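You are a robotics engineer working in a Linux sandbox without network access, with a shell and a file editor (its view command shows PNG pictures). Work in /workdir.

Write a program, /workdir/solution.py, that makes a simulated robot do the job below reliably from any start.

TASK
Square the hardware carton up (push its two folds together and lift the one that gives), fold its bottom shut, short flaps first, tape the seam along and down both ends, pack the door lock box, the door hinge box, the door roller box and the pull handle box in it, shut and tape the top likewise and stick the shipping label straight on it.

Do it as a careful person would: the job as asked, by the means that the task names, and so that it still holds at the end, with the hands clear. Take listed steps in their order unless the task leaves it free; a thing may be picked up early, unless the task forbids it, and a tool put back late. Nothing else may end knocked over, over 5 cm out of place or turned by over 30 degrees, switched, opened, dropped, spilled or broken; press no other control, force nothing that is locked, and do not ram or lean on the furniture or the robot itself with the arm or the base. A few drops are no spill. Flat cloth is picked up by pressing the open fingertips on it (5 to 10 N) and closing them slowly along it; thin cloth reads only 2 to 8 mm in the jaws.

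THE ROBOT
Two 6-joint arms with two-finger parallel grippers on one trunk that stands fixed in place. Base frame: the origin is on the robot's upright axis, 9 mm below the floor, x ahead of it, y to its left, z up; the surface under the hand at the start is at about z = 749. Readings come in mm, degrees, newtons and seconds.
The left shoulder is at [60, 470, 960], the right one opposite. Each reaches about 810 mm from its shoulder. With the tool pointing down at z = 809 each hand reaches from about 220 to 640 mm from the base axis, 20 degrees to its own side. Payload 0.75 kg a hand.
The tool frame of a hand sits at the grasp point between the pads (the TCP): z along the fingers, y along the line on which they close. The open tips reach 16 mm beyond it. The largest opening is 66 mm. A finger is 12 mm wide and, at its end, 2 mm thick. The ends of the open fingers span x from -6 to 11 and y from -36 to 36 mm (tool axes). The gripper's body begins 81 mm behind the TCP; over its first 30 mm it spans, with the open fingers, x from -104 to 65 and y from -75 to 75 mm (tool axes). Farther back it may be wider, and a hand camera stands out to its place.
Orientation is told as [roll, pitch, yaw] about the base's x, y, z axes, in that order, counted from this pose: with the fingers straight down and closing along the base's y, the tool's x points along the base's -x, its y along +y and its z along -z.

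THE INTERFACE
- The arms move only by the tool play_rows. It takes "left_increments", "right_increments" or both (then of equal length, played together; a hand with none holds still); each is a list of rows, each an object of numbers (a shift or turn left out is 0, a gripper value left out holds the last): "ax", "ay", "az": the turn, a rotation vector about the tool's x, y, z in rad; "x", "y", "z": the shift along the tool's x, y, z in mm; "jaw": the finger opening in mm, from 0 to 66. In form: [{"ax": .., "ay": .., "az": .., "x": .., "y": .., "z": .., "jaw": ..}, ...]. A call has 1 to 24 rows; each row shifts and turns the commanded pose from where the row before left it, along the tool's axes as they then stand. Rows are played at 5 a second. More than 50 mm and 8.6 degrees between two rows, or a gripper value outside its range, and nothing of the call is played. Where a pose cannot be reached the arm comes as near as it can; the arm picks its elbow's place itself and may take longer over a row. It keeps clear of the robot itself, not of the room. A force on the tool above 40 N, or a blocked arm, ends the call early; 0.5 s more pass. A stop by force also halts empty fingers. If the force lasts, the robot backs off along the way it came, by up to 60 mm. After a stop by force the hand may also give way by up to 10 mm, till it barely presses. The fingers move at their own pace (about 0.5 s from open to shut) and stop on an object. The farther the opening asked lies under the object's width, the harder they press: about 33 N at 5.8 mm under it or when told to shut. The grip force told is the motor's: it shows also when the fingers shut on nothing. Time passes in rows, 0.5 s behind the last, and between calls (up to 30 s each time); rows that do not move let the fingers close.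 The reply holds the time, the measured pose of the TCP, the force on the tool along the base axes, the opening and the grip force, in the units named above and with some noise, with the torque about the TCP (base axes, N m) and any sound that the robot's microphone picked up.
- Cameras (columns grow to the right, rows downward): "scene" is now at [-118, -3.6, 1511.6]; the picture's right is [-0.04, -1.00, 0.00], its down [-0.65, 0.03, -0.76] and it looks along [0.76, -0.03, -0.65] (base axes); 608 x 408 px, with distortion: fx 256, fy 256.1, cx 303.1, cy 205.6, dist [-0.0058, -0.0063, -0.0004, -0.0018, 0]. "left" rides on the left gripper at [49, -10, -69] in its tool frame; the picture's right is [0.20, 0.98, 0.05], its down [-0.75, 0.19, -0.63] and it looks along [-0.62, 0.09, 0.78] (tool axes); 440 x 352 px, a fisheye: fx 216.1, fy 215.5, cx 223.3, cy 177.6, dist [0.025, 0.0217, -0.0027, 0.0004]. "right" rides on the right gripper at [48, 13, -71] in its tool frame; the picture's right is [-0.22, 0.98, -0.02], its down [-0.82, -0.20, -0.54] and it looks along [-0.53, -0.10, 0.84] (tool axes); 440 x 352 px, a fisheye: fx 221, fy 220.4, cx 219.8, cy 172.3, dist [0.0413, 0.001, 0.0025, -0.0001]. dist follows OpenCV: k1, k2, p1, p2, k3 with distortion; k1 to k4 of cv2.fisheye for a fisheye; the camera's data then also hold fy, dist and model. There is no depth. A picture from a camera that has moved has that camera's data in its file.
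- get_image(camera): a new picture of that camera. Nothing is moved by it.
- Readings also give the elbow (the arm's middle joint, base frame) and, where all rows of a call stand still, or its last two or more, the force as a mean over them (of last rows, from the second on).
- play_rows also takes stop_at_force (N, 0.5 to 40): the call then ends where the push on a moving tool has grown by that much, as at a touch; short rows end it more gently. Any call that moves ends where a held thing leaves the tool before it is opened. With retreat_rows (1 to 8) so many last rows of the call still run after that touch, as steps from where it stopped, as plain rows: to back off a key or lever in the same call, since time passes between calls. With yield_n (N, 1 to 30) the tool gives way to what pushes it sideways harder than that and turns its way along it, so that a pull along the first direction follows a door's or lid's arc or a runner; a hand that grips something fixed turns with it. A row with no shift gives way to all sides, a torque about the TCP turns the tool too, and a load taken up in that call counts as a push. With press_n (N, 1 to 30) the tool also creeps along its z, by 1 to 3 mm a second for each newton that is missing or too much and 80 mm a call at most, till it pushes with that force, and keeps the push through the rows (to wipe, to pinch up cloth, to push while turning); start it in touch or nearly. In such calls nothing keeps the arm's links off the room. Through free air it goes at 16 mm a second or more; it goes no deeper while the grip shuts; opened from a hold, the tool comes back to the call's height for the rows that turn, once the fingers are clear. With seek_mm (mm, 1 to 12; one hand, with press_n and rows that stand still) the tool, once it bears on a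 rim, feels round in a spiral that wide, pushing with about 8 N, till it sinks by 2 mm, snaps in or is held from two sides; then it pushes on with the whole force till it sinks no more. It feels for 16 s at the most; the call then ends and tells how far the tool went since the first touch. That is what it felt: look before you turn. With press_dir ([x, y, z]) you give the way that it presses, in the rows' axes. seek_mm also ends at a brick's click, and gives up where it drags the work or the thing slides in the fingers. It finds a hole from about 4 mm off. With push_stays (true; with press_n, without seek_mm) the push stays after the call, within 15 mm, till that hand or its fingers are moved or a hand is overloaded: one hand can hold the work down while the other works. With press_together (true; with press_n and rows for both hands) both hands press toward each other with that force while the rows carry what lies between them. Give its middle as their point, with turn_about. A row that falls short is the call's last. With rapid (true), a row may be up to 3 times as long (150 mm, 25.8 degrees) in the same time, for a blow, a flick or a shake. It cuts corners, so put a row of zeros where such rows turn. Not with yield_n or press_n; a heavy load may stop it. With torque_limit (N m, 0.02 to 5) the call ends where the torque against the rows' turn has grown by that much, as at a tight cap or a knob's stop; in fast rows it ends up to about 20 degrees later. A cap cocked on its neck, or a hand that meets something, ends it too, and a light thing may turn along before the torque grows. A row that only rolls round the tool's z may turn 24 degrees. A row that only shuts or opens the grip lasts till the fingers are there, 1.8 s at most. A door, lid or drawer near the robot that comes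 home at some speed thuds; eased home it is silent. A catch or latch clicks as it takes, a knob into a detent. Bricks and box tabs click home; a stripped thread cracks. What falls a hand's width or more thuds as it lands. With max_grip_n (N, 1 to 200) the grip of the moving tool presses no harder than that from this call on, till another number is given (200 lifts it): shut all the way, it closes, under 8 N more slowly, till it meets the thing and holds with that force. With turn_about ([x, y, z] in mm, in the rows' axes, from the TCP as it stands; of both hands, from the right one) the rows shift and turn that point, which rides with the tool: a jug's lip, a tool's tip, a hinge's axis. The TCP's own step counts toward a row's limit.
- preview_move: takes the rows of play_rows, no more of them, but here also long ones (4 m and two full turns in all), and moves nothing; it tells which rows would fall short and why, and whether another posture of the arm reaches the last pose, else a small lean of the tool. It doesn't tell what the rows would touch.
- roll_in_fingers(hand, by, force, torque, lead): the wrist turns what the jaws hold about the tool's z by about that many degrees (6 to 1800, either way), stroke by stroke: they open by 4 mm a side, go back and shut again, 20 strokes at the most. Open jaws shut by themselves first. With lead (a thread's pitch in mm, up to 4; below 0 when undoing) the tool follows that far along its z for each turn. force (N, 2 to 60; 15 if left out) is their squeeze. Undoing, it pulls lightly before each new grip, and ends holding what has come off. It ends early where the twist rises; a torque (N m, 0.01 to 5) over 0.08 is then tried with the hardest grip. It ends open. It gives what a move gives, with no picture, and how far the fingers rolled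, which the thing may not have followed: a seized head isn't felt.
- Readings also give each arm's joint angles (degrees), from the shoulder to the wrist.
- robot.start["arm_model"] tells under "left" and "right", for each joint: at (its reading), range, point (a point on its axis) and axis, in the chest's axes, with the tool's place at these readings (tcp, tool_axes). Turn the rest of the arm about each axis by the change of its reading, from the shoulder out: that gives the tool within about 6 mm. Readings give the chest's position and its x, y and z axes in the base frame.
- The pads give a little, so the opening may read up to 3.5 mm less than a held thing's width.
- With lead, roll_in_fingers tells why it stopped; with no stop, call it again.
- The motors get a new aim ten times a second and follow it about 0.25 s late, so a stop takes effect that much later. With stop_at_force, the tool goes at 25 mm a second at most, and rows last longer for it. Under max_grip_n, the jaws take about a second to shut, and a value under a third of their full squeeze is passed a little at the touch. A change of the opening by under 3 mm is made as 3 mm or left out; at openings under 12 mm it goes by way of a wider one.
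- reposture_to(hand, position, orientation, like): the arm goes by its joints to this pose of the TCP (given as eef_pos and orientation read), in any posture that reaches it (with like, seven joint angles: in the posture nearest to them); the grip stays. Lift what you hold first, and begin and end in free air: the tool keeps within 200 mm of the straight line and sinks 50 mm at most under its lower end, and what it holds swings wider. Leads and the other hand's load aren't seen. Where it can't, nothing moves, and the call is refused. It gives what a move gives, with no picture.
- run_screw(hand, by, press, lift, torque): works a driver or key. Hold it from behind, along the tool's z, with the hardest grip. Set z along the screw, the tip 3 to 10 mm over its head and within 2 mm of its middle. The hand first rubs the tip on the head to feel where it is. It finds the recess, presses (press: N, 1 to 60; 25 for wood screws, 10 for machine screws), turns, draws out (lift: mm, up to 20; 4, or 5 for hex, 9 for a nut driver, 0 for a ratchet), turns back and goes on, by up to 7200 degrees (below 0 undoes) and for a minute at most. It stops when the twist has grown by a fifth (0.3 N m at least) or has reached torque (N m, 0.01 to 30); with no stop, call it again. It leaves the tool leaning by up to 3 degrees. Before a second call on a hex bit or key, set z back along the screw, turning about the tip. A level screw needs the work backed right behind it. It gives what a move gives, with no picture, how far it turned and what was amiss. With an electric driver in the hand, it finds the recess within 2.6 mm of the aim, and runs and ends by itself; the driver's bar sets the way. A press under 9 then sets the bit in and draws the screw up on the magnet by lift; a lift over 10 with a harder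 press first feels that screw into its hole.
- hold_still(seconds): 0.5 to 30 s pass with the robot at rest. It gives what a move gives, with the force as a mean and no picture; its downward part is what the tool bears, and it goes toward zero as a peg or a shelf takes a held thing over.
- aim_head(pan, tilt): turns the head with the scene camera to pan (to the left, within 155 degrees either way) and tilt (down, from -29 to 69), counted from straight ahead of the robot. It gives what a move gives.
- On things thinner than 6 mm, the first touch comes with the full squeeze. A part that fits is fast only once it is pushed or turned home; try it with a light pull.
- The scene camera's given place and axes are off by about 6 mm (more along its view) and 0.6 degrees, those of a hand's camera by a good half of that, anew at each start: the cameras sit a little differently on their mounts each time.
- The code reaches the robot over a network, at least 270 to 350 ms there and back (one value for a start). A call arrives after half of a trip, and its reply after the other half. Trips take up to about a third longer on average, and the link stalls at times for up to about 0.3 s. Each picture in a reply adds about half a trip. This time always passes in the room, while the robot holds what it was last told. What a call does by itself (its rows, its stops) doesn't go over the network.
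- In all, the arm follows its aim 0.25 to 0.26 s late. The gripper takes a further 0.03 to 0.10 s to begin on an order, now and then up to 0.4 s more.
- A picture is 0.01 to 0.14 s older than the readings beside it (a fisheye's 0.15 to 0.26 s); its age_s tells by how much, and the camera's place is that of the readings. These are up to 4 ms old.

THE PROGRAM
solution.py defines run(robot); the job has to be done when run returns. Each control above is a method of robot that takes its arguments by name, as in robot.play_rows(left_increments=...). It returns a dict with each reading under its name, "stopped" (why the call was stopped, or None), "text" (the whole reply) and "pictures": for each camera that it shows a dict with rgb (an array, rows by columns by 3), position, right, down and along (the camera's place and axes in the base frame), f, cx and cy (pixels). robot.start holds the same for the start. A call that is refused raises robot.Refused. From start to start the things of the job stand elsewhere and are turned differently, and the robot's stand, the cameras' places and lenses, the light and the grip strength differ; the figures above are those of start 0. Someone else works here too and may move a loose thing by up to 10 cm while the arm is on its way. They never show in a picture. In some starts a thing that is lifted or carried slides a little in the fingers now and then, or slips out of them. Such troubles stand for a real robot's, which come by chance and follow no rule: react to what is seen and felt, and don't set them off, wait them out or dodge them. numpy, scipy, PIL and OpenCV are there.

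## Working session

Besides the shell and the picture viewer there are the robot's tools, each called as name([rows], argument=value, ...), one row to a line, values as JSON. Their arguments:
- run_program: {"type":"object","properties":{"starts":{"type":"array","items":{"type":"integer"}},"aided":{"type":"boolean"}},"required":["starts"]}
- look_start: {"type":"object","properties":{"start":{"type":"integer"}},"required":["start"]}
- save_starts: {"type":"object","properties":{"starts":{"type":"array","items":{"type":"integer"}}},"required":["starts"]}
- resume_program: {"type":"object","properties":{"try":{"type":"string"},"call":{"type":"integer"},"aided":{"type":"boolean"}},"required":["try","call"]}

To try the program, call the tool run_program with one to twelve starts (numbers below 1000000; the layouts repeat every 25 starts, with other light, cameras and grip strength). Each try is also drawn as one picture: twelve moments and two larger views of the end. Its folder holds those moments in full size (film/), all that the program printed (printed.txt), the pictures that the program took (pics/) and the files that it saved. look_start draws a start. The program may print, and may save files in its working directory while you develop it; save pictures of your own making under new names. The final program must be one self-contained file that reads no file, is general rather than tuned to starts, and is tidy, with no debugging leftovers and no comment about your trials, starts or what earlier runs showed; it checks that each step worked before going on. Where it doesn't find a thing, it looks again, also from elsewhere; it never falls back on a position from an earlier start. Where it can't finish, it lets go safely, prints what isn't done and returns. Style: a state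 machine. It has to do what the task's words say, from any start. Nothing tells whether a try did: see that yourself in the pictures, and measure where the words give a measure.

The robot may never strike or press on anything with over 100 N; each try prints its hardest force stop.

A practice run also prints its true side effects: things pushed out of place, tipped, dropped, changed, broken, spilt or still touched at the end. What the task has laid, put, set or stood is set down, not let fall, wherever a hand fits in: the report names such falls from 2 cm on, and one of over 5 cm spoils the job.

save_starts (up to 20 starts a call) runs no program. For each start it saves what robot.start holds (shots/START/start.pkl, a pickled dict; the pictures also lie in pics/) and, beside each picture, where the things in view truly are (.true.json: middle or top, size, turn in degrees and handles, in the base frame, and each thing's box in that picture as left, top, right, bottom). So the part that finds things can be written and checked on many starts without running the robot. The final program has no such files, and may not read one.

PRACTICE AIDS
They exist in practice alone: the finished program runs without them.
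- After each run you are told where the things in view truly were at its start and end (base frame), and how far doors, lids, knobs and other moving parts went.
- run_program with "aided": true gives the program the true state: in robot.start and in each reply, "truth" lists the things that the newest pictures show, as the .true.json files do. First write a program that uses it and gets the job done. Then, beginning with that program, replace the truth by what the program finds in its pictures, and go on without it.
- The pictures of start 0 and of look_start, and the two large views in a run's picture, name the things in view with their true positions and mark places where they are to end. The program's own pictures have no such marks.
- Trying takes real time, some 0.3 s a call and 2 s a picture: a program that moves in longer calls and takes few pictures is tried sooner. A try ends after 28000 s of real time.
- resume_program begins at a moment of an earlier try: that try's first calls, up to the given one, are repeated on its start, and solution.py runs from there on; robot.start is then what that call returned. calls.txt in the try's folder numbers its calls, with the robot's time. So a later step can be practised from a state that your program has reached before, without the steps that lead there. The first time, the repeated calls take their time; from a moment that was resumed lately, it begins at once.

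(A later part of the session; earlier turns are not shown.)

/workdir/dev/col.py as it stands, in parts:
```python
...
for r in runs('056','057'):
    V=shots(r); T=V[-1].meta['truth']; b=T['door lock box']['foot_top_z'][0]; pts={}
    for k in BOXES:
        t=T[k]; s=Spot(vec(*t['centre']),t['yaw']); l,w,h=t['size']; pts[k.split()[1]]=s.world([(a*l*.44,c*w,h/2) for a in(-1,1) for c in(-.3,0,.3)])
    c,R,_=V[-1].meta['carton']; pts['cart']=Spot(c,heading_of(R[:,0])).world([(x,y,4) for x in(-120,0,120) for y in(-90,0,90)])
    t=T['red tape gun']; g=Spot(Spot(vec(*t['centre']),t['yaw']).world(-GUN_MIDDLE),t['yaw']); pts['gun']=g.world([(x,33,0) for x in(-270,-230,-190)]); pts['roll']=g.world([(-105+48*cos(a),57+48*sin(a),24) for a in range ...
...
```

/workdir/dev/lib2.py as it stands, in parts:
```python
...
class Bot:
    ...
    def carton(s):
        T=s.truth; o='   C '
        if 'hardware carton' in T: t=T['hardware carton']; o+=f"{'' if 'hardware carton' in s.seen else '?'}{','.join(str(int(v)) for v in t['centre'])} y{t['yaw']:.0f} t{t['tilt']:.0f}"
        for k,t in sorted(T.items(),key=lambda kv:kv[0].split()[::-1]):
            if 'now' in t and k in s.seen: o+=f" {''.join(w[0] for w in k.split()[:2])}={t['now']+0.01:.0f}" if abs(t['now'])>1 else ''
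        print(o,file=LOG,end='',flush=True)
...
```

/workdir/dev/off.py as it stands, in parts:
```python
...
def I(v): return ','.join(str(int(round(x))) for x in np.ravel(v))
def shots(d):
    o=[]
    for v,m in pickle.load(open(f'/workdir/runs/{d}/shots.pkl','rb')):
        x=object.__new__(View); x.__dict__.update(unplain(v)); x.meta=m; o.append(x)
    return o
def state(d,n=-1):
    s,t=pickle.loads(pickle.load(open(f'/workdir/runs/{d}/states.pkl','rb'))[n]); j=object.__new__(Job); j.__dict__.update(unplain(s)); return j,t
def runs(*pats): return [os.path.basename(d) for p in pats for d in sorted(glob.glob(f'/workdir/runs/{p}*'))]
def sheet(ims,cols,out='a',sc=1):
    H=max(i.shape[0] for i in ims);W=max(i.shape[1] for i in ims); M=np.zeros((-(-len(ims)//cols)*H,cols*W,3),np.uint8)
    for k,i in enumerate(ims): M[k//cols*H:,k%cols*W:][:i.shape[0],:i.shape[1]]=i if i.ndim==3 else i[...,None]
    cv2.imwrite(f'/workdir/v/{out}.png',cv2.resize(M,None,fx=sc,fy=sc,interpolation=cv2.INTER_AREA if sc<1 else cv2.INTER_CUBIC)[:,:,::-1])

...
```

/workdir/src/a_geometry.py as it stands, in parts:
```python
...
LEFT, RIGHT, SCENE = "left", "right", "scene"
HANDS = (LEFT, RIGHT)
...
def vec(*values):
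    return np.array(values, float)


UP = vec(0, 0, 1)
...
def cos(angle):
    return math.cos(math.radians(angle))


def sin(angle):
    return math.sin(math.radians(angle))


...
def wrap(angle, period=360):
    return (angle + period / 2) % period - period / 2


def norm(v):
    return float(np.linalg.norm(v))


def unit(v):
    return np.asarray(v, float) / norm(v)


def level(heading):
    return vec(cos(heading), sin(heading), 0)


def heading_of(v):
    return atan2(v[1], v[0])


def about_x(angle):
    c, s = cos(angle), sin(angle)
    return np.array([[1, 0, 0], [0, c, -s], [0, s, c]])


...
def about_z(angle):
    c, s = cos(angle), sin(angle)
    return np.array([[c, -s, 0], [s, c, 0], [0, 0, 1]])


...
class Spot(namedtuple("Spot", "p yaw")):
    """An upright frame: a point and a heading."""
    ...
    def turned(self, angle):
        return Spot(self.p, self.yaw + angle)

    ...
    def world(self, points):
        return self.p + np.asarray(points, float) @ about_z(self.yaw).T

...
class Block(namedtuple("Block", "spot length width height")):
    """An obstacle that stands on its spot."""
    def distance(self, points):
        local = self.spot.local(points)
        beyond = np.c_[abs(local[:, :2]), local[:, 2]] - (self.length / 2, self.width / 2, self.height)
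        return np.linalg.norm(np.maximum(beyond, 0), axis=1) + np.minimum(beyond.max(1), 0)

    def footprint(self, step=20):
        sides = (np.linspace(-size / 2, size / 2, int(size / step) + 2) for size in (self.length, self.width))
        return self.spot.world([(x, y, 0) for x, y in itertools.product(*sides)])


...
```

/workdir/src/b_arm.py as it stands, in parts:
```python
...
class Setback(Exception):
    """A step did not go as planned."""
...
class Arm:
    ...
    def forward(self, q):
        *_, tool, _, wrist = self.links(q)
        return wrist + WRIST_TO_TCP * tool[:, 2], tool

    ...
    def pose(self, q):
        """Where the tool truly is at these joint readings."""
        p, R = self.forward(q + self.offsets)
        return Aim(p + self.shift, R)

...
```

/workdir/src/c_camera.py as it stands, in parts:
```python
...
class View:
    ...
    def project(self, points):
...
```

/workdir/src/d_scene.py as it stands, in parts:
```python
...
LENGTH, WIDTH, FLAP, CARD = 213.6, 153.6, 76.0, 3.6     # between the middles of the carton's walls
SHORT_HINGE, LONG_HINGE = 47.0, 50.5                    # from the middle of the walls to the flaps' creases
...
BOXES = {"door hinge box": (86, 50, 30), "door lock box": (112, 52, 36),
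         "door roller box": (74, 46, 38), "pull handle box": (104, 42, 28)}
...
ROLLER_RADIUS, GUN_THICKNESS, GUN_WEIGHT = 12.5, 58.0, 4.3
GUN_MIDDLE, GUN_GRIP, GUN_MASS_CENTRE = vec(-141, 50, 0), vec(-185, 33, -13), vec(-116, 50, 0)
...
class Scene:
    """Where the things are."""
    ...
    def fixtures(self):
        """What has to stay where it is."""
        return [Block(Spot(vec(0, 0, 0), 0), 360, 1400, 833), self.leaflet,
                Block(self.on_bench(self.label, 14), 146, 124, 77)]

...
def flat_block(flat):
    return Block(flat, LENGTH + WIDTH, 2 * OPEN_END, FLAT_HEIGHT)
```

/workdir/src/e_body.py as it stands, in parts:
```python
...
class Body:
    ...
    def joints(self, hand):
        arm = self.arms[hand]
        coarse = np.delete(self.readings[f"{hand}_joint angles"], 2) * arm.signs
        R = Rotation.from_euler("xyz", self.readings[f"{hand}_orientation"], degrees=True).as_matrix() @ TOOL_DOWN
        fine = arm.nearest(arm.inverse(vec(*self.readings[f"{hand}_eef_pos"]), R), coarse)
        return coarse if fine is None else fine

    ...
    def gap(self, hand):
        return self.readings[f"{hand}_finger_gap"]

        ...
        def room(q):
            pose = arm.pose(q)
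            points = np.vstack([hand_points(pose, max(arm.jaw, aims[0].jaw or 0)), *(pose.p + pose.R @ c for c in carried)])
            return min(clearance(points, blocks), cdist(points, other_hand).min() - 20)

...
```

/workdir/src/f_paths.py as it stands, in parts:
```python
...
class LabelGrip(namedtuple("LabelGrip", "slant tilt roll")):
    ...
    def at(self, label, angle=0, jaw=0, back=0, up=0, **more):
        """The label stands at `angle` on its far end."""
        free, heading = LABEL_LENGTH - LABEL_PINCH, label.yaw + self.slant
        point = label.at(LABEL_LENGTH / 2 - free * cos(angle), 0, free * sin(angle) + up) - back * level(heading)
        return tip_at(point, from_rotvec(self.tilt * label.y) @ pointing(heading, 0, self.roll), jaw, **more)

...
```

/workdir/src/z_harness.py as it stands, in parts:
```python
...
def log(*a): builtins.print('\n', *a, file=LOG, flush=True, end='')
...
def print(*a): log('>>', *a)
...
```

```bash
cd /workdir && cat >> dev/off.py <<'E'

def survey_views(r):
    V=[v for v in shots(r) if v.meta['state']=='calibrate']; T=V[-1].meta['truth']
    c,R,_=[v.meta['carton'] for v in V if v.meta['carton']][-1]; b=T['door lock box']['foot_top_z'][0]
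    return V,T,Spot(vec(*c[:2],b),heading_of(R[:,0]))
E
sed -i "s/V=shots(r); T=V\[-1\].meta\['truth'\];/V,T,F=survey_views(r);/; s/c,R,_=V\[-1\].meta\['carton'\]; pts\['cart'\]=Spot(c,heading_of(R\[:,0\]))/pts['cart']=F/" dev/col.py; python3 dev/col.py
```

```text
start5 27
  s  hing:7,-31 lock:0,7 roll:-11,-6 hand:22,-8 cart:32,-50 gun:122,-27 roll:52,-125 whit:7,-2,226 benc:-9,6,136
  l  hing:-4,-39 lock:-8,7 roll:-14,-3 hand:17,-8 cart:18,-50 gun:- rol:- whi:- benc:-18,6,148
  r  hing:0,-12 lock:-4,1 roll:-15,-5 hand:0,-3 cart:25,-48 gun:74,-15 roll:44,-128 whit:0,-2,255 benc:-14,0,171
start10 27
  s  hing:-4,-30 lock:-10,2 roll:-17,-19 hand:8,-13 cart:17,-48 gun:125,-68 roll:38,-148 whit:-4,-10,239 benc:-28,-1,172
  l  hing:-4,-25 lock:-10,-2 roll:-14,-15 hand:5,-21 cart:14,-46 gun:128,-46 rol:- whit:-1,-10,254 benc:-28,-1,188
  r  hing:-2,-28 lock:-10,10 roll:-27,-18 hand:15,-15 cart:17,-42 gun:89,-40 roll:39,-142 whit:-2,-6,208 benc:-12,-3,171
start12 27
  s  hing:3,-30 lock:-10,-3 roll:-11,-22 hand:13,-12 cart:20,-49 gun:121,14 roll:51,-65 whit:0,-8,251 benc:-18,-4,151
  l  hing:10,-22 lock:4,0 roll:-5,-19 hand:19,-10 cart:29,-49 gun:153,15 roll:33,-34 whit:6,-8,218 benc:-5,-1,150
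  r  hing:-4,-30 lock:-5,-25 roll:-17,-24 hand:12,-15 cart:13,-53 gun:84,-13 roll:39,-91 whit:0,-5,243 benc:-12,-11,174
start15 27
  s  hing:18,-42 lock:-3,5 roll:-5,-9 hand:30,-12 cart:35,-36 gun:124,-11 roll:56,-69 whit:8,-12,240 benc:-7,5,108
  l  hing:6,-67 lock:-23,9 roll:-21,-17 hand:30,-23 cart:19,-44 gun:54,-33 roll:31,-30 whit:0,-2,255 benc:-20,1,152
  r  hing:-3,-26 lock:-15,0 roll:-24,-9 hand:-1,-11 cart:13,-36 gun:101,-2 roll:35,-74 whit:0,0,255 benc:-21,-1,163
start17 27
  s  hing:12,-22 lock:0,3 roll:-2,-8 hand:19,-4 cart:30,-28 gun:142,39 roll:61,-64 whit:3,-5,215 benc:-11,8,98
  l  hing:0,-24 lock:-1,-3 roll:-6,-18 hand:14,-13 cart:23,-43 gun:- rol:- whit:1,-10,252 benc:-16,-5,120
  r  hing:1,-22 lock:-9,5 roll:-9,-12 hand:16,-7 cart:19,-40 gun:96,0 roll:51,-95 whit:0,-1,255 benc:-17,0,140
start18 27
  s  hing:1,-13 lock:-12,11 roll:-14,-6 hand:8,3 cart:13,-26 gun:114,33 roll:43,-45 whit:-4,-2,255 benc:-20,21,128
  l  hing:9,-17 lock:-1,4 roll:-7,-10 hand:15,0 cart:21,-32 gun:- rol:- whi:- benc:-14,15,138
  r  hing:0,-19 lock:-7,2 roll:-14,-5 hand:14,2 cart:13,-43 gun:135,26 roll:46,-85 whit:0,0,255 benc:-21,13,161
start2 27
  s  hing:7,-38 lock:-2,-5 roll:-7,-20 hand:13,-19 cart:24,-84 gun:124,-66 roll:43,-119 whit:5,-18,229 benc:-14,3,120
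  l  hing:3,-40 lock:-2,-7 roll:-9,-25 hand:14,-23 cart:18,-97 gun:- rol:- whit:2,-16,213 benc:-19,-1,133
  r  hing:3,-27 lock:-6,1 rol:- hand:14,-14 cart:18,-73 gun:- roll:37,-89 whit:2,-8,247 benc:-14,2,148
start3 27
  s  hing:5,-26 lock:-6,-4 roll:-11,-16 hand:14,-10 cart:24,-71 gun:120,-61 roll:41,-98 whit:1,-16,222 benc:-19,-5,104
  l  hing:5,-28 lock:-6,-1 roll:-13,-17 hand:12,-11 cart:16,-71 gun:56,-65 roll:21,-51 whit:-3,-14,220 benc:-5,-13,128
  r  hing:2,-9 loc:- rol:- han:- cart:20,-50 gun:69,-28 roll:32,-72 whit:3,4,221 benc:-10,4,130
start6 27
  s  hing:13,-42 lock:4,-11 roll:-1,-26 hand:25,-26 cart:39,-76 gun:152,-43 roll:55,-99 whit:3,-18,255 benc:-10,-5,106
  l  hing:0,-39 lock:-2,-4 roll:-10,-27 hand:9,-23 cart:26,-89 gun:- rol:- whit:0,-19,255 benc:-19,-9,168
  r  hing:8,-29 lock:0,1 roll:-6,-17 hand:25,-14 cart:36,-73 gun:125,-39 roll:54,-108 whit:0,-2,255 benc:-9,3,142
start8 27
  s  hing:0,-21 lock:-4,2 roll:-10,-8 hand:21,-11 cart:16,-45 gun:99,-18 roll:39,-90 whit:3,-2,255 benc:-18,3,190
  l  hing:-5,-13 lock:-7,2 roll:-12,-11 hand:9,-10 cart:7,-44 gun:109,-11 rol:- whit:-4,-4,237 benc:-23,-1,184
  r  hing:16,-69 lock:-3,13 roll:-14,-12 hand:18,-6 cart:20,-43 gun:84,-14 roll:40,-83 whit:8,2,226 benc:-12,3,181
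```

```bash
cd /workdir && python3 - <<'E'
exec(open('dev/off.py').read())
def face(v,p,r,n=110):
    z=unit(p-v.p); x=unit(np.cross(z,UP)); y=np.cross(z,x); g=np.linspace(-r,r,n); X,Y=np.meshgrid(g,g)
    uv=v.project(p+X[...,None]*x+Y[...,None]*y).astype(np.float32); return cv2.remap(v.rgb,uv[...,0],uv[...,1],cv2.INTER_LINEAR)
ims=[]
for r in ['057_start17','057_start18','057_start12']:
    V,T,F=survey_views(r)
    for k in ('door lock box','door hinge box'):
        p=vec(*T[k]['centre']); W=[v for v in V[::-1] if (abs(v.project(p)-v.centre)<v.centre*.9).all()][:12]
        ims+=[face(v,p,85) for v in W]+[np.zeros((110,110,3),np.uint8)]*(12-len(W))
sheet(ims,12)
E
```

```text
(no output)
```

View /workdir/v/a.png

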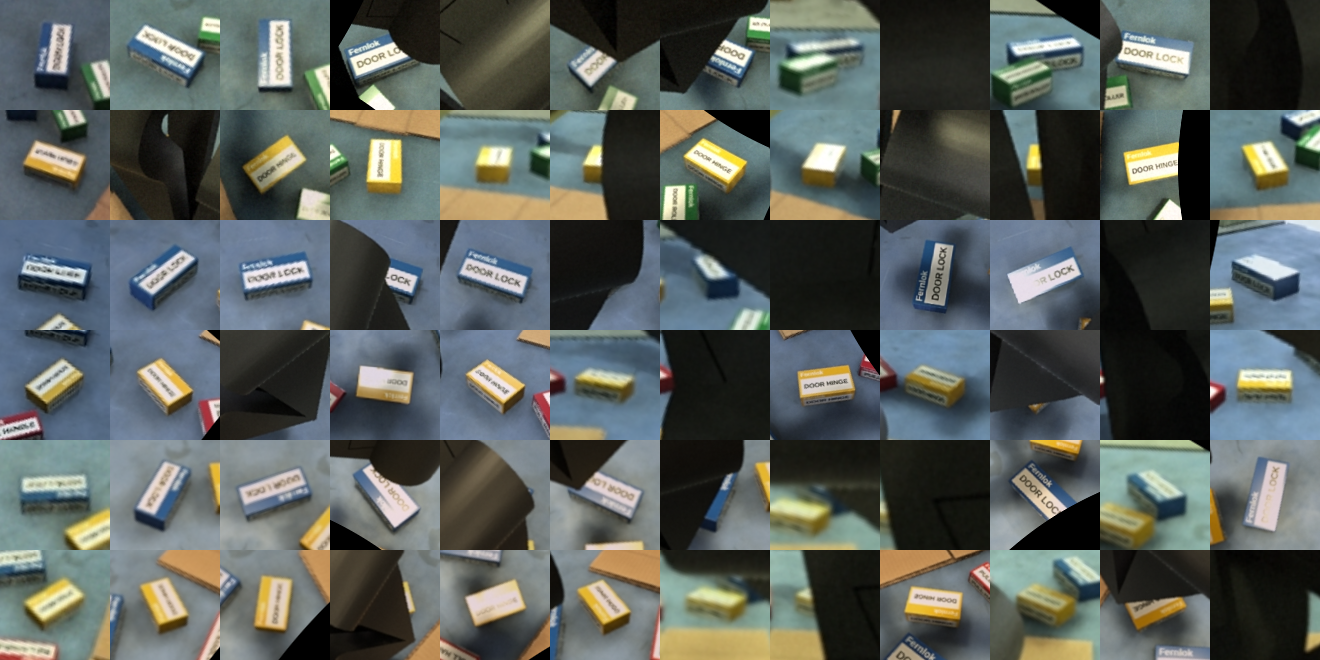

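```bash
cd /workdir && ./ed b <<'E'
    def postures(self, pose):
=>
    def spheres(self, q, jaw):
        """Centres and radii of spheres that cover the arm and its hand."""
        pose, (*_, elbow, wrist) = self.pose(q), self.links(q + self.offsets)
        hand = [(0, side * (jaw / 2 + out), z, radius) for side in (-1, 1) for out, z, radius in
                ((1, 12, 8), (3, 3, 10), (6, -9, 13), (9, -23, 17), (14, -40, 23), (17, -62, 28))]
        hand += [(0, y, -92, 26) for y in (-60, -30, 30, 60)] + [(x, 0, -120, 36) for x in (-85, -45, 0)]
        hand = np.array(hand + [(55, 0, -92, 24), (0, 0, -160, 42)])
        links = np.r_[np.linspace(self.shoulder, elbow, 10), np.linspace(elbow, wrist, 10)]
        return np.r_[pose.p + hand[:, :3] @ pose.R.T, links], np.r_[hand[:, 3], [50] * len(links)]

    def postures(self, pose):
E
./ed c <<'E'
    def __init__(self, camera, picture, arm=None, q=None):
        self.camera, self.arm, self.q = camera, arm, q
=>
    def __init__(self, camera, picture, stance):
        self.camera, self.stance = camera, stance       # the stance holds (arm, joints, opening) for each hand
        self.arm, self.q, _ = stance.get(camera, (None, None, None))
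====
        if arm:
            p, R = arm.forward(q)
=>
        if self.arm:
            p, R = self.arm.forward(self.q)
====
        return rays / np.linalg.norm(rays, axis=1, keepdims=True)
=>
        return rays / np.linalg.norm(rays, axis=1, keepdims=True)

    @functools.cached_property
    def layers(self):
        """Red, green and blue, and a fourth layer that is 1 where the robot does not hide the room."""
        free = cv2.erode((cv2.blur(self.rgb.max(2), (5, 5)) > 6).astype(np.uint8), np.ones((9, 9)))
        for arm, q, jaw in self.stance.values():
            centres, radii = arm.spheres(q, jaw)
            for centre, radius in zip(centres, radii):
                if (centre - self.p) @ self.R[:, 2] > 0.7 * radius:
                    outline = self.project(centre + radius * BALL).astype(np.int32)
                    cv2.fillConvexPoly(free, cv2.convexHull(outline), 0)
        return np.dstack([self.rgb, free]).astype(np.float32)

    def sample(self, points):
        """The colours at these points, and whether they can be seen."""
        pixels = np.where((points - self.p) @ self.R[:, 2:] > 0, self.project(points), -9).astype(np.float32)
        values = cv2.remap(self.layers, pixels.reshape(-1, *pixels.shape[-2:]), None, cv2.INTER_LINEAR)
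        values = values.reshape(*pixels.shape[:-1], 4)
        return values[..., :3], values[..., 3] > 0.99
====
class View:
=>
BALL = np.array([unit(v) for v in itertools.product((-1, 0, 1), repeat=3) if any(v)])


class View:
E
./ed a <<'E'
import itertools
=>
import functools
import itertools
====
from scipy.spatial.distance
=>
from scipy.ndimage import gaussian_filter
from scipy.spatial.distance
E
./ed e <<'E'
            rides_on = (self.arms[camera], self.joints(camera)) if camera in HANDS else ()
            views.append(View(camera, picture, *rides_on))
=>
            views.append(View(camera, picture, {hand: (arm, self.joints(hand), self.gap(hand)) for hand, arm in self.arms.items()}))
E
./ed z <<'E'
('camera', 'arm', 'q', 'rgb',
=>
('camera', 'stance', 'arm', 'q', 'rgb',
E
./ed dev/off.py <<'E'
x.meta=m; o.append(x)
=>
x.meta=m; o.append(x)
    A=state(d)[0].body.arms
    for x in o: x.stance={h:(A[h],*x.meta['hands'][h]) for h in HANDS}
E
python3 - <<'E'
exec(open('dev/off.py').read())
V=shots('085_start5'); W=shots('091_start5'); X=shots('089_start5')
def m(v):
    a=v.rgb.copy(); e=cv2.morphologyEx(v.layers[...,3],cv2.MORPH_GRADIENT,np.ones((2,2)))>0; a[e]=(0,255,0); return a if v.camera!=SCENE else a[28:380,84:524]
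sheet([m(v) for v in (V[0],V[1],V[2],W[1],X[6],X[7])],3)
E
```

```text
(no output)
```

View /workdir/v/a.png

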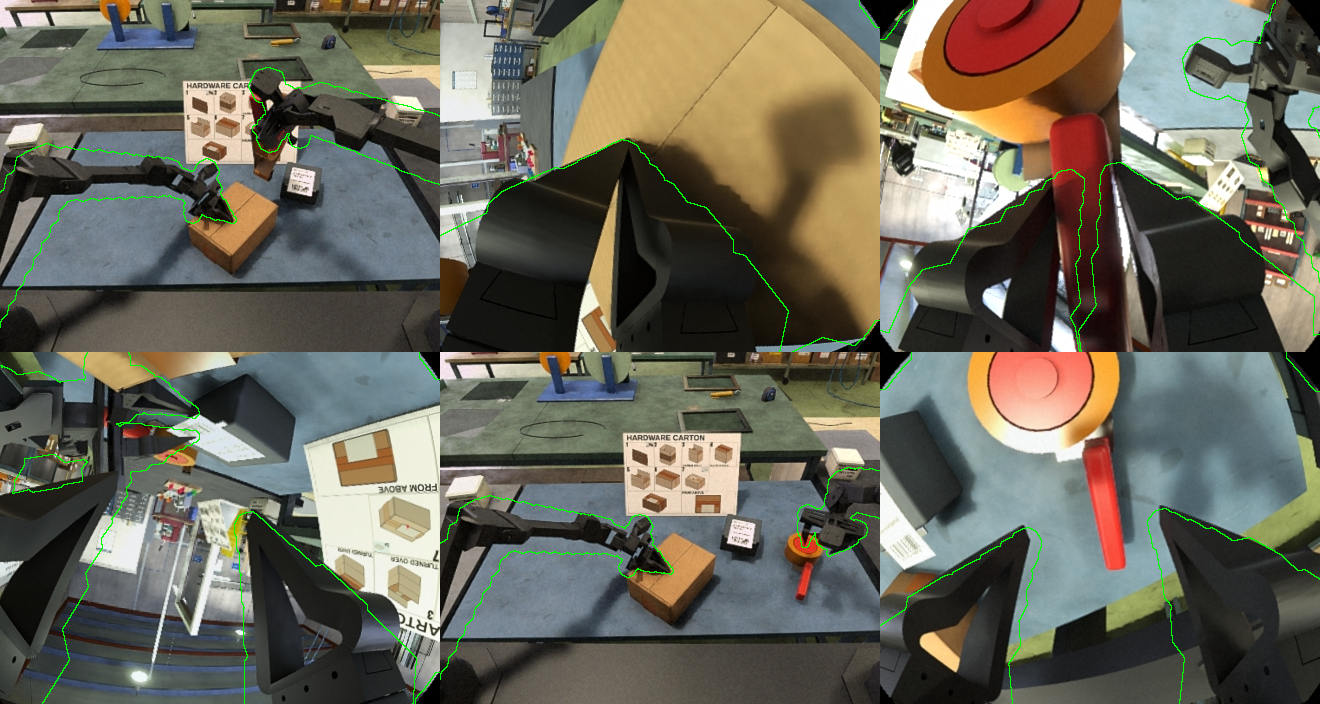

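```bash
cd /workdir && python3 - <<'E'
exec(open('dev/off.py').read())
ims=[]; C={k:[] for k in BOXES}
for r in runs('056','057'):
    V,T,F=survey_views(r)
    for k in BOXES:
        t=T[k]; s=Spot(vec(*t['centre']),t['yaw']); l,w,h=t['size']
        X,Y=np.meshgrid(np.linspace(-.6,.6,120)*l,np.linspace(.6,-.6,72)*w); P=s.world(np.stack([X,Y,0*X+h/2],-1))
        S=[v.sample(P) for v in V if norm(v.p-s.p)<520]; S=[np.where(f[...,None],c,np.nan) for c,f in S if f.mean()>.8]
        if not S: continue
        M=np.nanmedian(S,0); ims.append(np.nan_to_num(M).astype(np.uint8))
        for v in V:
            c,f=v.sample(P)
            if f.mean()>.9 and (norm(v.p-s.p)<600 or v.camera==SCENE):
                L=np.log(c+6); u=np.dstack([L[...,0]-L[...,1],L[...,2]-L[...,1]]); C[k].append(np.median(u[10:22,20:100].reshape(-1,2),0))
for k in C: print(k,len(C[k]),[I(100*np.percentile(C[k],p,axis=0)) for p in (5,25,50,75,95)])
sheet(ims[:24],8,sc=1.2)
E
```

```text
door hinge box 96 ['-7,-147', '-2,-114', '4,-86', '12,-63', '20,-33']
door lock box 87 ['-65,1', '-44,18', '-36,30', '-22,35', '-11,44']
door roller box 76 ['-84,-63', '-64,-56', '-53,-46', '-37,-35', '-16,-22']
pull handle box 71 ['6,-70', '48,-48', '63,-28', '78,-16', '100,2']
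```

View /workdir/v/a.png

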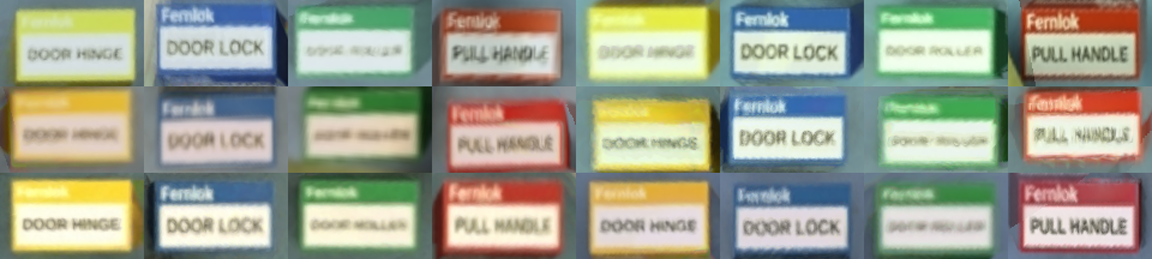

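```bash
cd /workdir && cat > src/c_finding.py <<'E'


# ----------------------------------------------------------------------------------------------------- finding

# Each colour by how its chroma differs from the bench's: the direction, and the lengths at which it begins and is full.
HUES = {"card": (-53, 0.25, 0.42), "orange": (-52, 0.45, 0.8), "red": (-15, 0.35, 0.7), "yellow": (-78, 0.3, 0.7),
        "green": (-128, 0.15, 0.45), "blue": (125, 0.08, 0.3)}
GRID = np.stack(np.meshgrid(np.arange(150, 1000, 4.0), np.arange(-780, 640, 4.0), 0, indexing="ij"), -1)[:, :, 0]


def ramp(values, low, high):
    return np.clip((values - low) / (high - low), 0, 1)


def chroma(rgb):
    """The logarithms of red and of blue over green, which do not change with the shade."""
    logs = np.log(rgb + 6)
    return logs[..., ::2] - logs[..., 1:2]


def likeness(rgb, colour, bench):
    """How much, from 0 to 1, pixels are of a colour, in a picture where the bench has the given one."""
    tint, shade = chroma(rgb) - chroma(bench), (rgb[..., 0] + 6) / (bench[0] + 6)
    if colour == "white":
        return ramp(shade, 1.15, 1.45) * ramp(np.linalg.norm(tint, axis=-1), 0.55, 0.35)
    if colour == "dark":
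        return ramp(shade, 1.2, 0.6)
    direction, begins, full = HUES[colour]
    return ramp(tint @ level(direction)[:2] - 0.7 * abs(tint @ level(direction + 90)[:2]), begins, full)


def lattice(xs, ys):
    return np.array(list(itertools.product(xs, ys)), float)


def circle(x, y, radius, count=16):
    return np.array([vec(x, y) + radius * level(360 * i / count)[:2] for i in range(count)])


def prism(outline, low, high):
    return np.array([(x, y, z) for z in (low, high) for x, y in outline])


def cuboid(length, width, low, high):
    return prism(lattice((-length / 2, length / 2), (-width / 2, width / 2)), low, high)


def best_match(maps, marks, yaws):
    """The cell and the yaw at which each set of marks lies best on its map, and how well."""
    rows, columns = maps[0].shape
    rim = int(max(abs(points).max() for points in marks) * 1.5 / 4) + 1
    maps = [np.pad(values.astype(np.float32), rim) for values in maps]
    best = -1, None, None
    for yaw in yaws:
        score = 1
        for values, points in zip(maps, marks):
            cells = np.round(points @ about_z(yaw)[:2, :2].T / 4).astype(int) + rim
            score = score * sum(values[i:i + rows, j:j + columns] for i, j in cells) / len(cells)
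        if score.max() > best[0]:
            best = score.max(), np.unravel_index(score.argmax(), score.shape), yaw
    return best[1], float(best[2]), best[0] ** (1 / len(maps))


class Sighting:
    """What a picture shows of a ball of space, as a pinhole camera that is aimed at it would see it."""

    SIZE = 360

    def __init__(self, view, centre, radius):
        self.view = view
        along = unit(centre - view.p)
        right = unit(np.cross(view.R[:, 1], along))
        self.R = np.c_[right, np.cross(along, right), along]
        self.focal = self.SIZE / 2 / math.tan(math.asin(min(radius / norm(centre - view.p), 0.87)))
        across = (np.indices((self.SIZE, self.SIZE)).T - self.SIZE / 2) / self.focal
        self.rgb, self.known = view.sample(view.p + 100 * (across @ self.R[:, :2].T + along))
        self.evidence = None            # from 1 on the thing to -1 beside it

    def cover(self, parts):
        """The pixels that these convex parts cover."""
        mask = np.zeros((self.SIZE, self.SIZE), np.float32)
        for part in parts:
            seen = (part - self.view.p) @ self.R
            pixels = seen[:, :2] / np.maximum(seen[:, 2:], 10) * self.focal + self.SIZE / 2
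            cv2.fillConvexPoly(mask, cv2.convexHull((16 * pixels).astype(np.int32)), 1, shift=4)
        return mask

    def weigh(self, belongs):
        self.evidence = ((2 * belongs - 1) * self.known).astype(np.float32)

    def learn_colours(self, parts):
        """Weighs the pixels by the colours inside and round the parts."""
        inside = self.cover(parts) > 0
        around = ~inside & (cv2.dilate(inside.astype(np.uint8), np.ones((71, 71))) > 0)
        bins = (self.rgb // 8).astype(int) @ (1024, 32, 1)
        own, other = (gaussian_filter(np.bincount(bins[mask & self.known], minlength=32 ** 3).reshape(32, 32, 32)
                                      / (1.0 + (mask & self.known).sum()), 0.8).ravel() for mask in (inside, around))
        self.weigh((own / (own + other + 1e-7))[bins])


def fit_outline(shape, start, spread, sightings):
    """The numbers, within about their spread of the start, at which a shape covers just what belongs to it."""
    start, spread = vec(*start), vec(*spread)

    def merit(change):
        parts = shape(*(start + change * spread))
        return sum(np.vdot(sighting.cover(parts), sighting.evidence) for sighting in sightings) - 8 * change @ change

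    change = np.zeros(len(start))
    best = merit(change)
    for step in (1, 0.4, 0.15, 0.06):
        for _ in range(8):
            before = change
            for direction in [*(step * np.eye(len(start))[spread > 0]), None]:
                for trial in (2 * change - before,) if direction is None else (change + direction, change - direction):
                    value = merit(trial)
                    if value > best:
                        best, change = value, trial
                        break
            if change is before:
                break
    return start + change * spread
E
./ed d <<'E'
BOXES = {"door hinge box": (86, 50, 30), "door lock box": (112, 52, 36),
         "door roller box": (74, 46, 38), "pull handle box": (104, 42, 28)}
=>
BOXES = {"door hinge box": ("yellow", vec(86, 50, 30)), "door lock box": ("blue", vec(112, 52, 36)),
         "door roller box": ("green", vec(74, 46, 38)), "pull handle box": ("red", vec(104, 42, 28))}
====
LABEL_LENGTH, LABEL_WIDTH, LABEL_PINCH = 114.0, 76.0, 12.0
=>
LABEL_LENGTH, LABEL_WIDTH, LABEL_PINCH, FEEDER_HEIGHT = 114.0, 76.0, 12.0, 74.5
LABEL_SHAPE = cuboid(LABEL_LENGTH, LABEL_WIDTH, 0, 0)
GUN_SHAPE = prism(lattice((-290, -165), (22, 44)), -11, 11), prism(circle(-105, 57, 55, 32), -24, 24)


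def carton_shape(skew, upper=(0, 0, 0, 0), lower=0):
    """Walls and flaps of the standing carton. The upper flaps: short left, long right, short right, long left."""
    corners = [x * LENGTH / 2 * level(0) + y * WIDTH / 2 * level(90 + skew) for x, y in ((-1, 1), (-1, -1), (1, -1), (1, 1))]
    parts = []
    for a, b, hinge, angle in zip(corners, corners[1:] + corners, (SHORT_HINGE, LONG_HINGE) * 2, upper):
        along = unit(b - a)
        inward = np.cross(UP, along)
        panels = [(-hinge * UP, 2 * hinge * UP, -1)]
        panels += [(end * hinge * UP, FLAP * (inward * sin(fold) + end * UP * cos(fold)), 2) for end, fold in ((1, angle), (-1, lower))]
        for root, span, inset in panels:
            sides = np.array([b - a - 2 * inset * along, span, CARD * unit(np.cross(along, span))])
            parts.append(a + inset * along + root + PANEL @ sides)
    return parts


def lying_shape(skew):
    height = WIDTH * cos(skew) + CARD
    return [part @ about_x(90).T + height / 2 * UP for part in carton_shape(skew)]
====
FLAT_HEIGHT = 9.0
=>
FLAT_HEIGHT = 9.0
PANEL = np.array(list(itertools.product((0, 1), (0, 1), (-0.5, 0.5))))
====
        self.boxes = {}
=>
        self.boxes, self.bench_colours = {}, {}
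====
        return self.fixtures() + [block for name, block in things.items() if name not in skip]
=>
        return self.fixtures() + [block for name, block in things.items() if name not in skip]

    # ---- finding

    def shares(self, view, points, colour):
        """How much the points look like a colour, and which of them are in sight."""
        rgb, known = view.sample(points)
        return likeness(rgb, colour, self.bench_colours[view.camera]) * known, known

    def search(self, name, marks, views, period=360, avoid=()):
        """The rough spot of a thing, and the views that show it best. Marks are (colour, height, points)."""
        maps = []
        for colour, height, _ in marks:
            grid = GRID + (self.bench + height) * UP
            weights = [np.minimum(1, 400 / np.linalg.norm(grid - view.p, axis=-1)) ** 2 for view in views]
            seen, known = sum(weight * np.array(self.shares(view, grid, colour)) for view, weight in zip(views, weights))
            maps.append((seen + 0.01) / (known + 0.05))
            for block in avoid:
                maps[-1][block.distance(GRID.reshape(-1, 3)).reshape(GRID.shape[:2]) < 0] = 0
        cell, yaw, score = best_match(maps, [points for *_, points in marks], np.arange(-period / 2, period / 2, 5))
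        DEBUG.append((name, round(float(score), 2)))
        if score < 0.3:
            raise Setback(f"the {name} is not to be seen")
        spot = Spot(GRID[cell] + self.bench * UP, yaw)
        shown = {view: math.prod(self.shares(view, spot.world(prism(points, height, height)), colour)[0].mean()
                                 for colour, height, points in marks) ** (1 / len(marks)) for view in views}
        good = [view for view in views if shown[view] > 0.4 * max(shown.values())]
        return spot, sorted(good, key=lambda view: norm(view.p - spot.p) / shown[view])[:7]

    def fit(self, shape, start, spread, views, colour=None):
        """Fits a shape to the pictures: to a given colour, or else to the colours that it has in each picture."""
        points = np.vstack(shape(*start))
        centre = (points.min(0) + points.max(0)) / 2
        sightings = [Sighting(view, centre, 25 + np.linalg.norm(points - centre, axis=1).max()) for view in views]
        for _ in range(1 if colour else 2):
            for sighting in sightings:
                if colour:
                    sighting.weigh(likeness(sighting.rgb, colour, self.bench_colours[sighting.view.camera]))
                else:
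                    sighting.learn_colours(shape(*start))
            start = fit_outline(shape, start, spread, sightings)
        return start

    def settle(self, shape, spot, views, colour=None, rise=0, more=(), spread=()):
        """Fits an upright shape. Returns its spot, which may be higher or lower by `rise`, and its other numbers."""
        def placed(x, y, z, yaw, *numbers):
            return [Spot(vec(x, y, z), yaw).world(part) for part in shape(*numbers)]

        x, y, z, yaw, *numbers = self.fit(placed, (*spot.p, spot.yaw, *more), (5, 5, rise, 3, *spread), views, colour)
        return Spot(vec(x, y, z), yaw), *numbers

    def survey(self, views):
        self.bench = self.bench or 745.0
        for camera in (*HANDS, SCENE):
            samples = [view.sample(GRID[40:130:3, 70:320:3] + self.bench * UP) for view in views if view.camera == camera]
            self.bench_colours[camera] = np.median(np.vstack([rgb[known] for rgb, known in samples]), axis=0)
        self.bench = self.find_flat(views, rise=6).p[2]
        self.find_gun(views)
        self.find_label(views)
        for name in BOXES:
            self.find_box(name, views)

    def find_flat(self, views, rise=0):
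        marks = [("card", FLAT_HEIGHT, lattice(np.linspace(-176, 176, 9), np.linspace(-120, 120, 5)))]
        spot, views = self.search("carton", marks, views, 180)
        parts = lying_shape(-88)
        spot, = self.settle(lambda: parts, spot, views, "card", rise)
        # The slot between the flaps of the upper layer tells which way round it lies.
        lines = np.array([[(x, y, FLAT_HEIGHT) for y in (*range(-120, -55, 8), *range(60, 125, 8))] for x in range(-37, -22)])
        self.flat = max((spot, spot.turned(180)), key=lambda way: sum(
            np.ptp(np.median(rgb[..., 0], axis=1)) for rgb, known in (view.sample(way.world(lines)) for view in views) if known.all()))
        return self.flat

    def find_box(self, name, views):
        colour, size = BOXES[name]
        along = np.linspace(-0.4, 0.4, 7) * size[0]
        marks = [(colour, size[2], lattice(along, size[1] * vec(0.27, 0.38))), ("white", size[2], lattice(along, size[1] * vec(-0.33, 0.02)))]
        spot, views = self.search(name, marks, views)
        spot, scale = self.settle(lambda scale: [scale * cuboid(*size[:2], 0, size[2])], spot, views, more=[1], spread=[0.04])
        self.boxes[name] = Block(spot, *(scale * size))
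        return self.boxes[name]

    def find_gun(self, views):
        marks = [("red", 36, lattice(range(-280, -170, 12), [33])), ("orange", 52, circle(-105, 57, 47)), ("red", 52, circle(-105, 57, 24))]
        spot, views = self.search("tape gun", marks, views)
        self.gun, = self.settle(lambda: GUN_SHAPE, Spot(spot.at(0, 0, GUN_THICKNESS / 2), spot.yaw), views)
        return self.gun

    def find_label(self, views):
        rim = np.r_[lattice(range(-25, 80, 20), (-50, 50)), lattice([72], range(-40, 41, 10))]
        marks = [("white", FEEDER_HEIGHT, lattice(range(-50, 51, 20), range(-30, 31, 20))), ("dark", FEEDER_HEIGHT, rim)]
        spot, views = self.search("label", marks, views)
        self.label, = self.settle(lambda: [LABEL_SHAPE], Spot(spot.at(0, 0, FEEDER_HEIGHT), spot.yaw), views)
        return self.label
E
echo "DEBUG = []" >> src/c_finding.py
cat > dev/see1.py <<'E'
exec(open('/workdir/dev/off.py').read())
def err(s,p,yaw,per=360): return f"{I(s.p[:2]-p[:2])},{wrap(s.yaw-yaw,per):.0f}°"
for r in runs(*(sys.argv[1:] or ['056','057'])):
    V,T,F=survey_views(r); s=Scene(); DEBUG.clear(); t0=time.time()
    try: s.survey(V)
    except Setback as e: print(r,e,DEBUG); continue
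    o=f"{r[9:]:>3} z{s.bench-F.p[2]:+.1f} F{err(s.flat,F.p,F.yaw)}"
    t=T['red tape gun']; o+=' G'+err(Spot(s.gun.world(GUN_MIDDLE),s.gun.yaw),t['centre'],t['yaw'])
    t=T['shipping label']; o+=' L'+err(s.label,t['centre'],t['yaw']+90)
    for k in BOXES: t=T[k]; o+=f" {k.split()[1][:2]}{err(s.boxes[k].spot,t['centre'],t['yaw'],180)},w{s.boxes[k].width-t['size'][1]:+.0f}"
    if s.leaflet: t=T['leaflet']; o+=' lf'+err(s.leaflet.spot,t['centre'],t['yaw'])
    print(o,[int(100*d[1]) for d in DEBUG],f'{time.time()-t0:.0f}s')
E
python3 dev/see1.py
```

```text
  5 z+4.1 F1,4,0° G1,-2,2° L-1,-3,180° hi-3,-3,0°,w+0 lo0,-3,-0°,w-1 ro0,-4,0°,w-2 ha0,-3,-0°,w+0 [86, 96, 76, 63, 70, 54, 66] 6s
 10 z+1.0 F-2,-4,-1° G2,2,-1° L0,2,0° hi-2,-1,-0°,w+1 lo-1,-1,-0°,w-0 ro-1,-1,-0°,w-1 ha0,0,-0°,w+1 [75, 96, 80, 86, 70, 65, 72] 6s
 12 z-3.5 F-4,-3,1° G3,0,3° L2,1,1° hi3,1,0°,w+1 lo0,1,-0°,w+0 ro1,2,-1°,w+1 ha2,1,-0°,w+1 [72, 87, 87, 75, 74, 83, 71] 5s
 15 z-13.1 F12,-16,12° G2,-3,3° L7,1,-179° hi7,5,-0°,w+0 lo4,2,-0°,w+0 ro2,0,0°,w+0 ha0,4,1°,w+0 [31, 83, 87, 77, 70, 73, 71] 6s
 17 z-4.9 F-4,-9,-0° G2,0,-1° L3,2,-0° hi-2,-1,0°,w+1 lo1,2,1°,w-1 ro0,-1,-0°,w+0 ha4,-1,0°,w+1 [56, 95, 80, 82, 74, 80, 75] 6s
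 18 z+4.4 F-3,-5,-0° G0,0,-0° L-2,-1,179° hi282,-322,-22°,w+18 lo-3,0,-0°,w-1 ro-3,2,-0°,w-0 ha-1,0,-1°,w-1 [80, 92, 81, 82, 61, 62, 59] 6s
  2 z+4.5 F-2,1,0° G0,3,0° L-1,1,-180° hi-2,0,0°,w-3 lo-3,0,0°,w-3 ro0,0,-1°,w-3 ha-2,0,-0°,w-2 [91, 91, 78, 92, 80, 85, 71] 6s
057_start3 the door roller box is not to be seen [('carton', 0.32), ('tape gun', 0.74), ('label', 0.76), ('door hinge box', 0.59), ('door lock box', 0.84), ('door roller box', 0.22)]
  6 z-0.9 F0,3,-0° G0,3,0° L0,1,-180° hi-1,2,0°,w-0 lo0,-2,-1°,w-2 ro0,1,1°,w-1 ha3,1,0°,w-1 [94, 90, 81, 94, 80, 82, 76] 6s
  8 z+5.1 F1,9,0° G1,4,-1° L-1,0,180° hi0,1,-1°,w+0 lo-5,-2,0°,w-2 ro1,-3,0°,w-1 ha-1,0,-0°,w+0 [57, 78, 68, 53, 77, 46, 66] 6s
```

```bash
cd /workdir && python3 - <<'E'
exec(open('dev/off.py').read())
ims=[]
for r in ['057_start15','057_start3','057_start8']:
    V,T,F=survey_views(r); s=Scene(); s.bench=F.p[2]
    for camera in (*HANDS, SCENE):
        samples = [view.sample(GRID[40:130:3, 70:320:3] + s.bench * UP) for view in V if view.camera == camera]
        s.bench_colours[camera] = np.median(np.vstack([rgb[known] for rgb, known in samples]), axis=0)
    print(s.bench_colours)
    W=sorted(V,key=lambda v:-v.sample(flat_block(F).footprint())[1].mean())[:6]
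    a=[];b=[]
    for v in W:
        S=Sighting(v,F.p,260); m=S.cover([F.world(p) for p in lying_shape(-88)]); im=S.rgb.astype(np.uint8).copy(); im[cv2.morphologyEx(m,cv2.MORPH_GRADIENT,np.ones((2,2)))>0]=(255,0,255)
        a+=[cv2.resize(im,(220,220),interpolation=cv2.INTER_AREA)[25:195]]; b+=[cv2.resize(255*likeness(S.rgb,'card',s.bench_colours[v.camera]),(220,220)).astype(np.uint8)[25:195]]
    ims+=a+b
sheet(ims,6)
E
```

```text
{'left': array([121.1, 146.2, 133.4], dtype=float32), 'right': array([129.5, 154. , 127.4], dtype=float32), 'scene': array([94. , 98.5, 93.2], dtype=float32)}
{'left': array([109.3, 120.9,  68.9], dtype=float32), 'right': array([111.2, 118.8, 102.3], dtype=float32), 'scene': array([ 84.4, 100.5,  81.9], dtype=float32)}
{'left': array([146.8, 179.1, 151.6], dtype=float32), 'right': array([156. , 167.7, 164.1], dtype=float32), 'scene': array([150.4, 176.6, 171.1], dtype=float32)}
```

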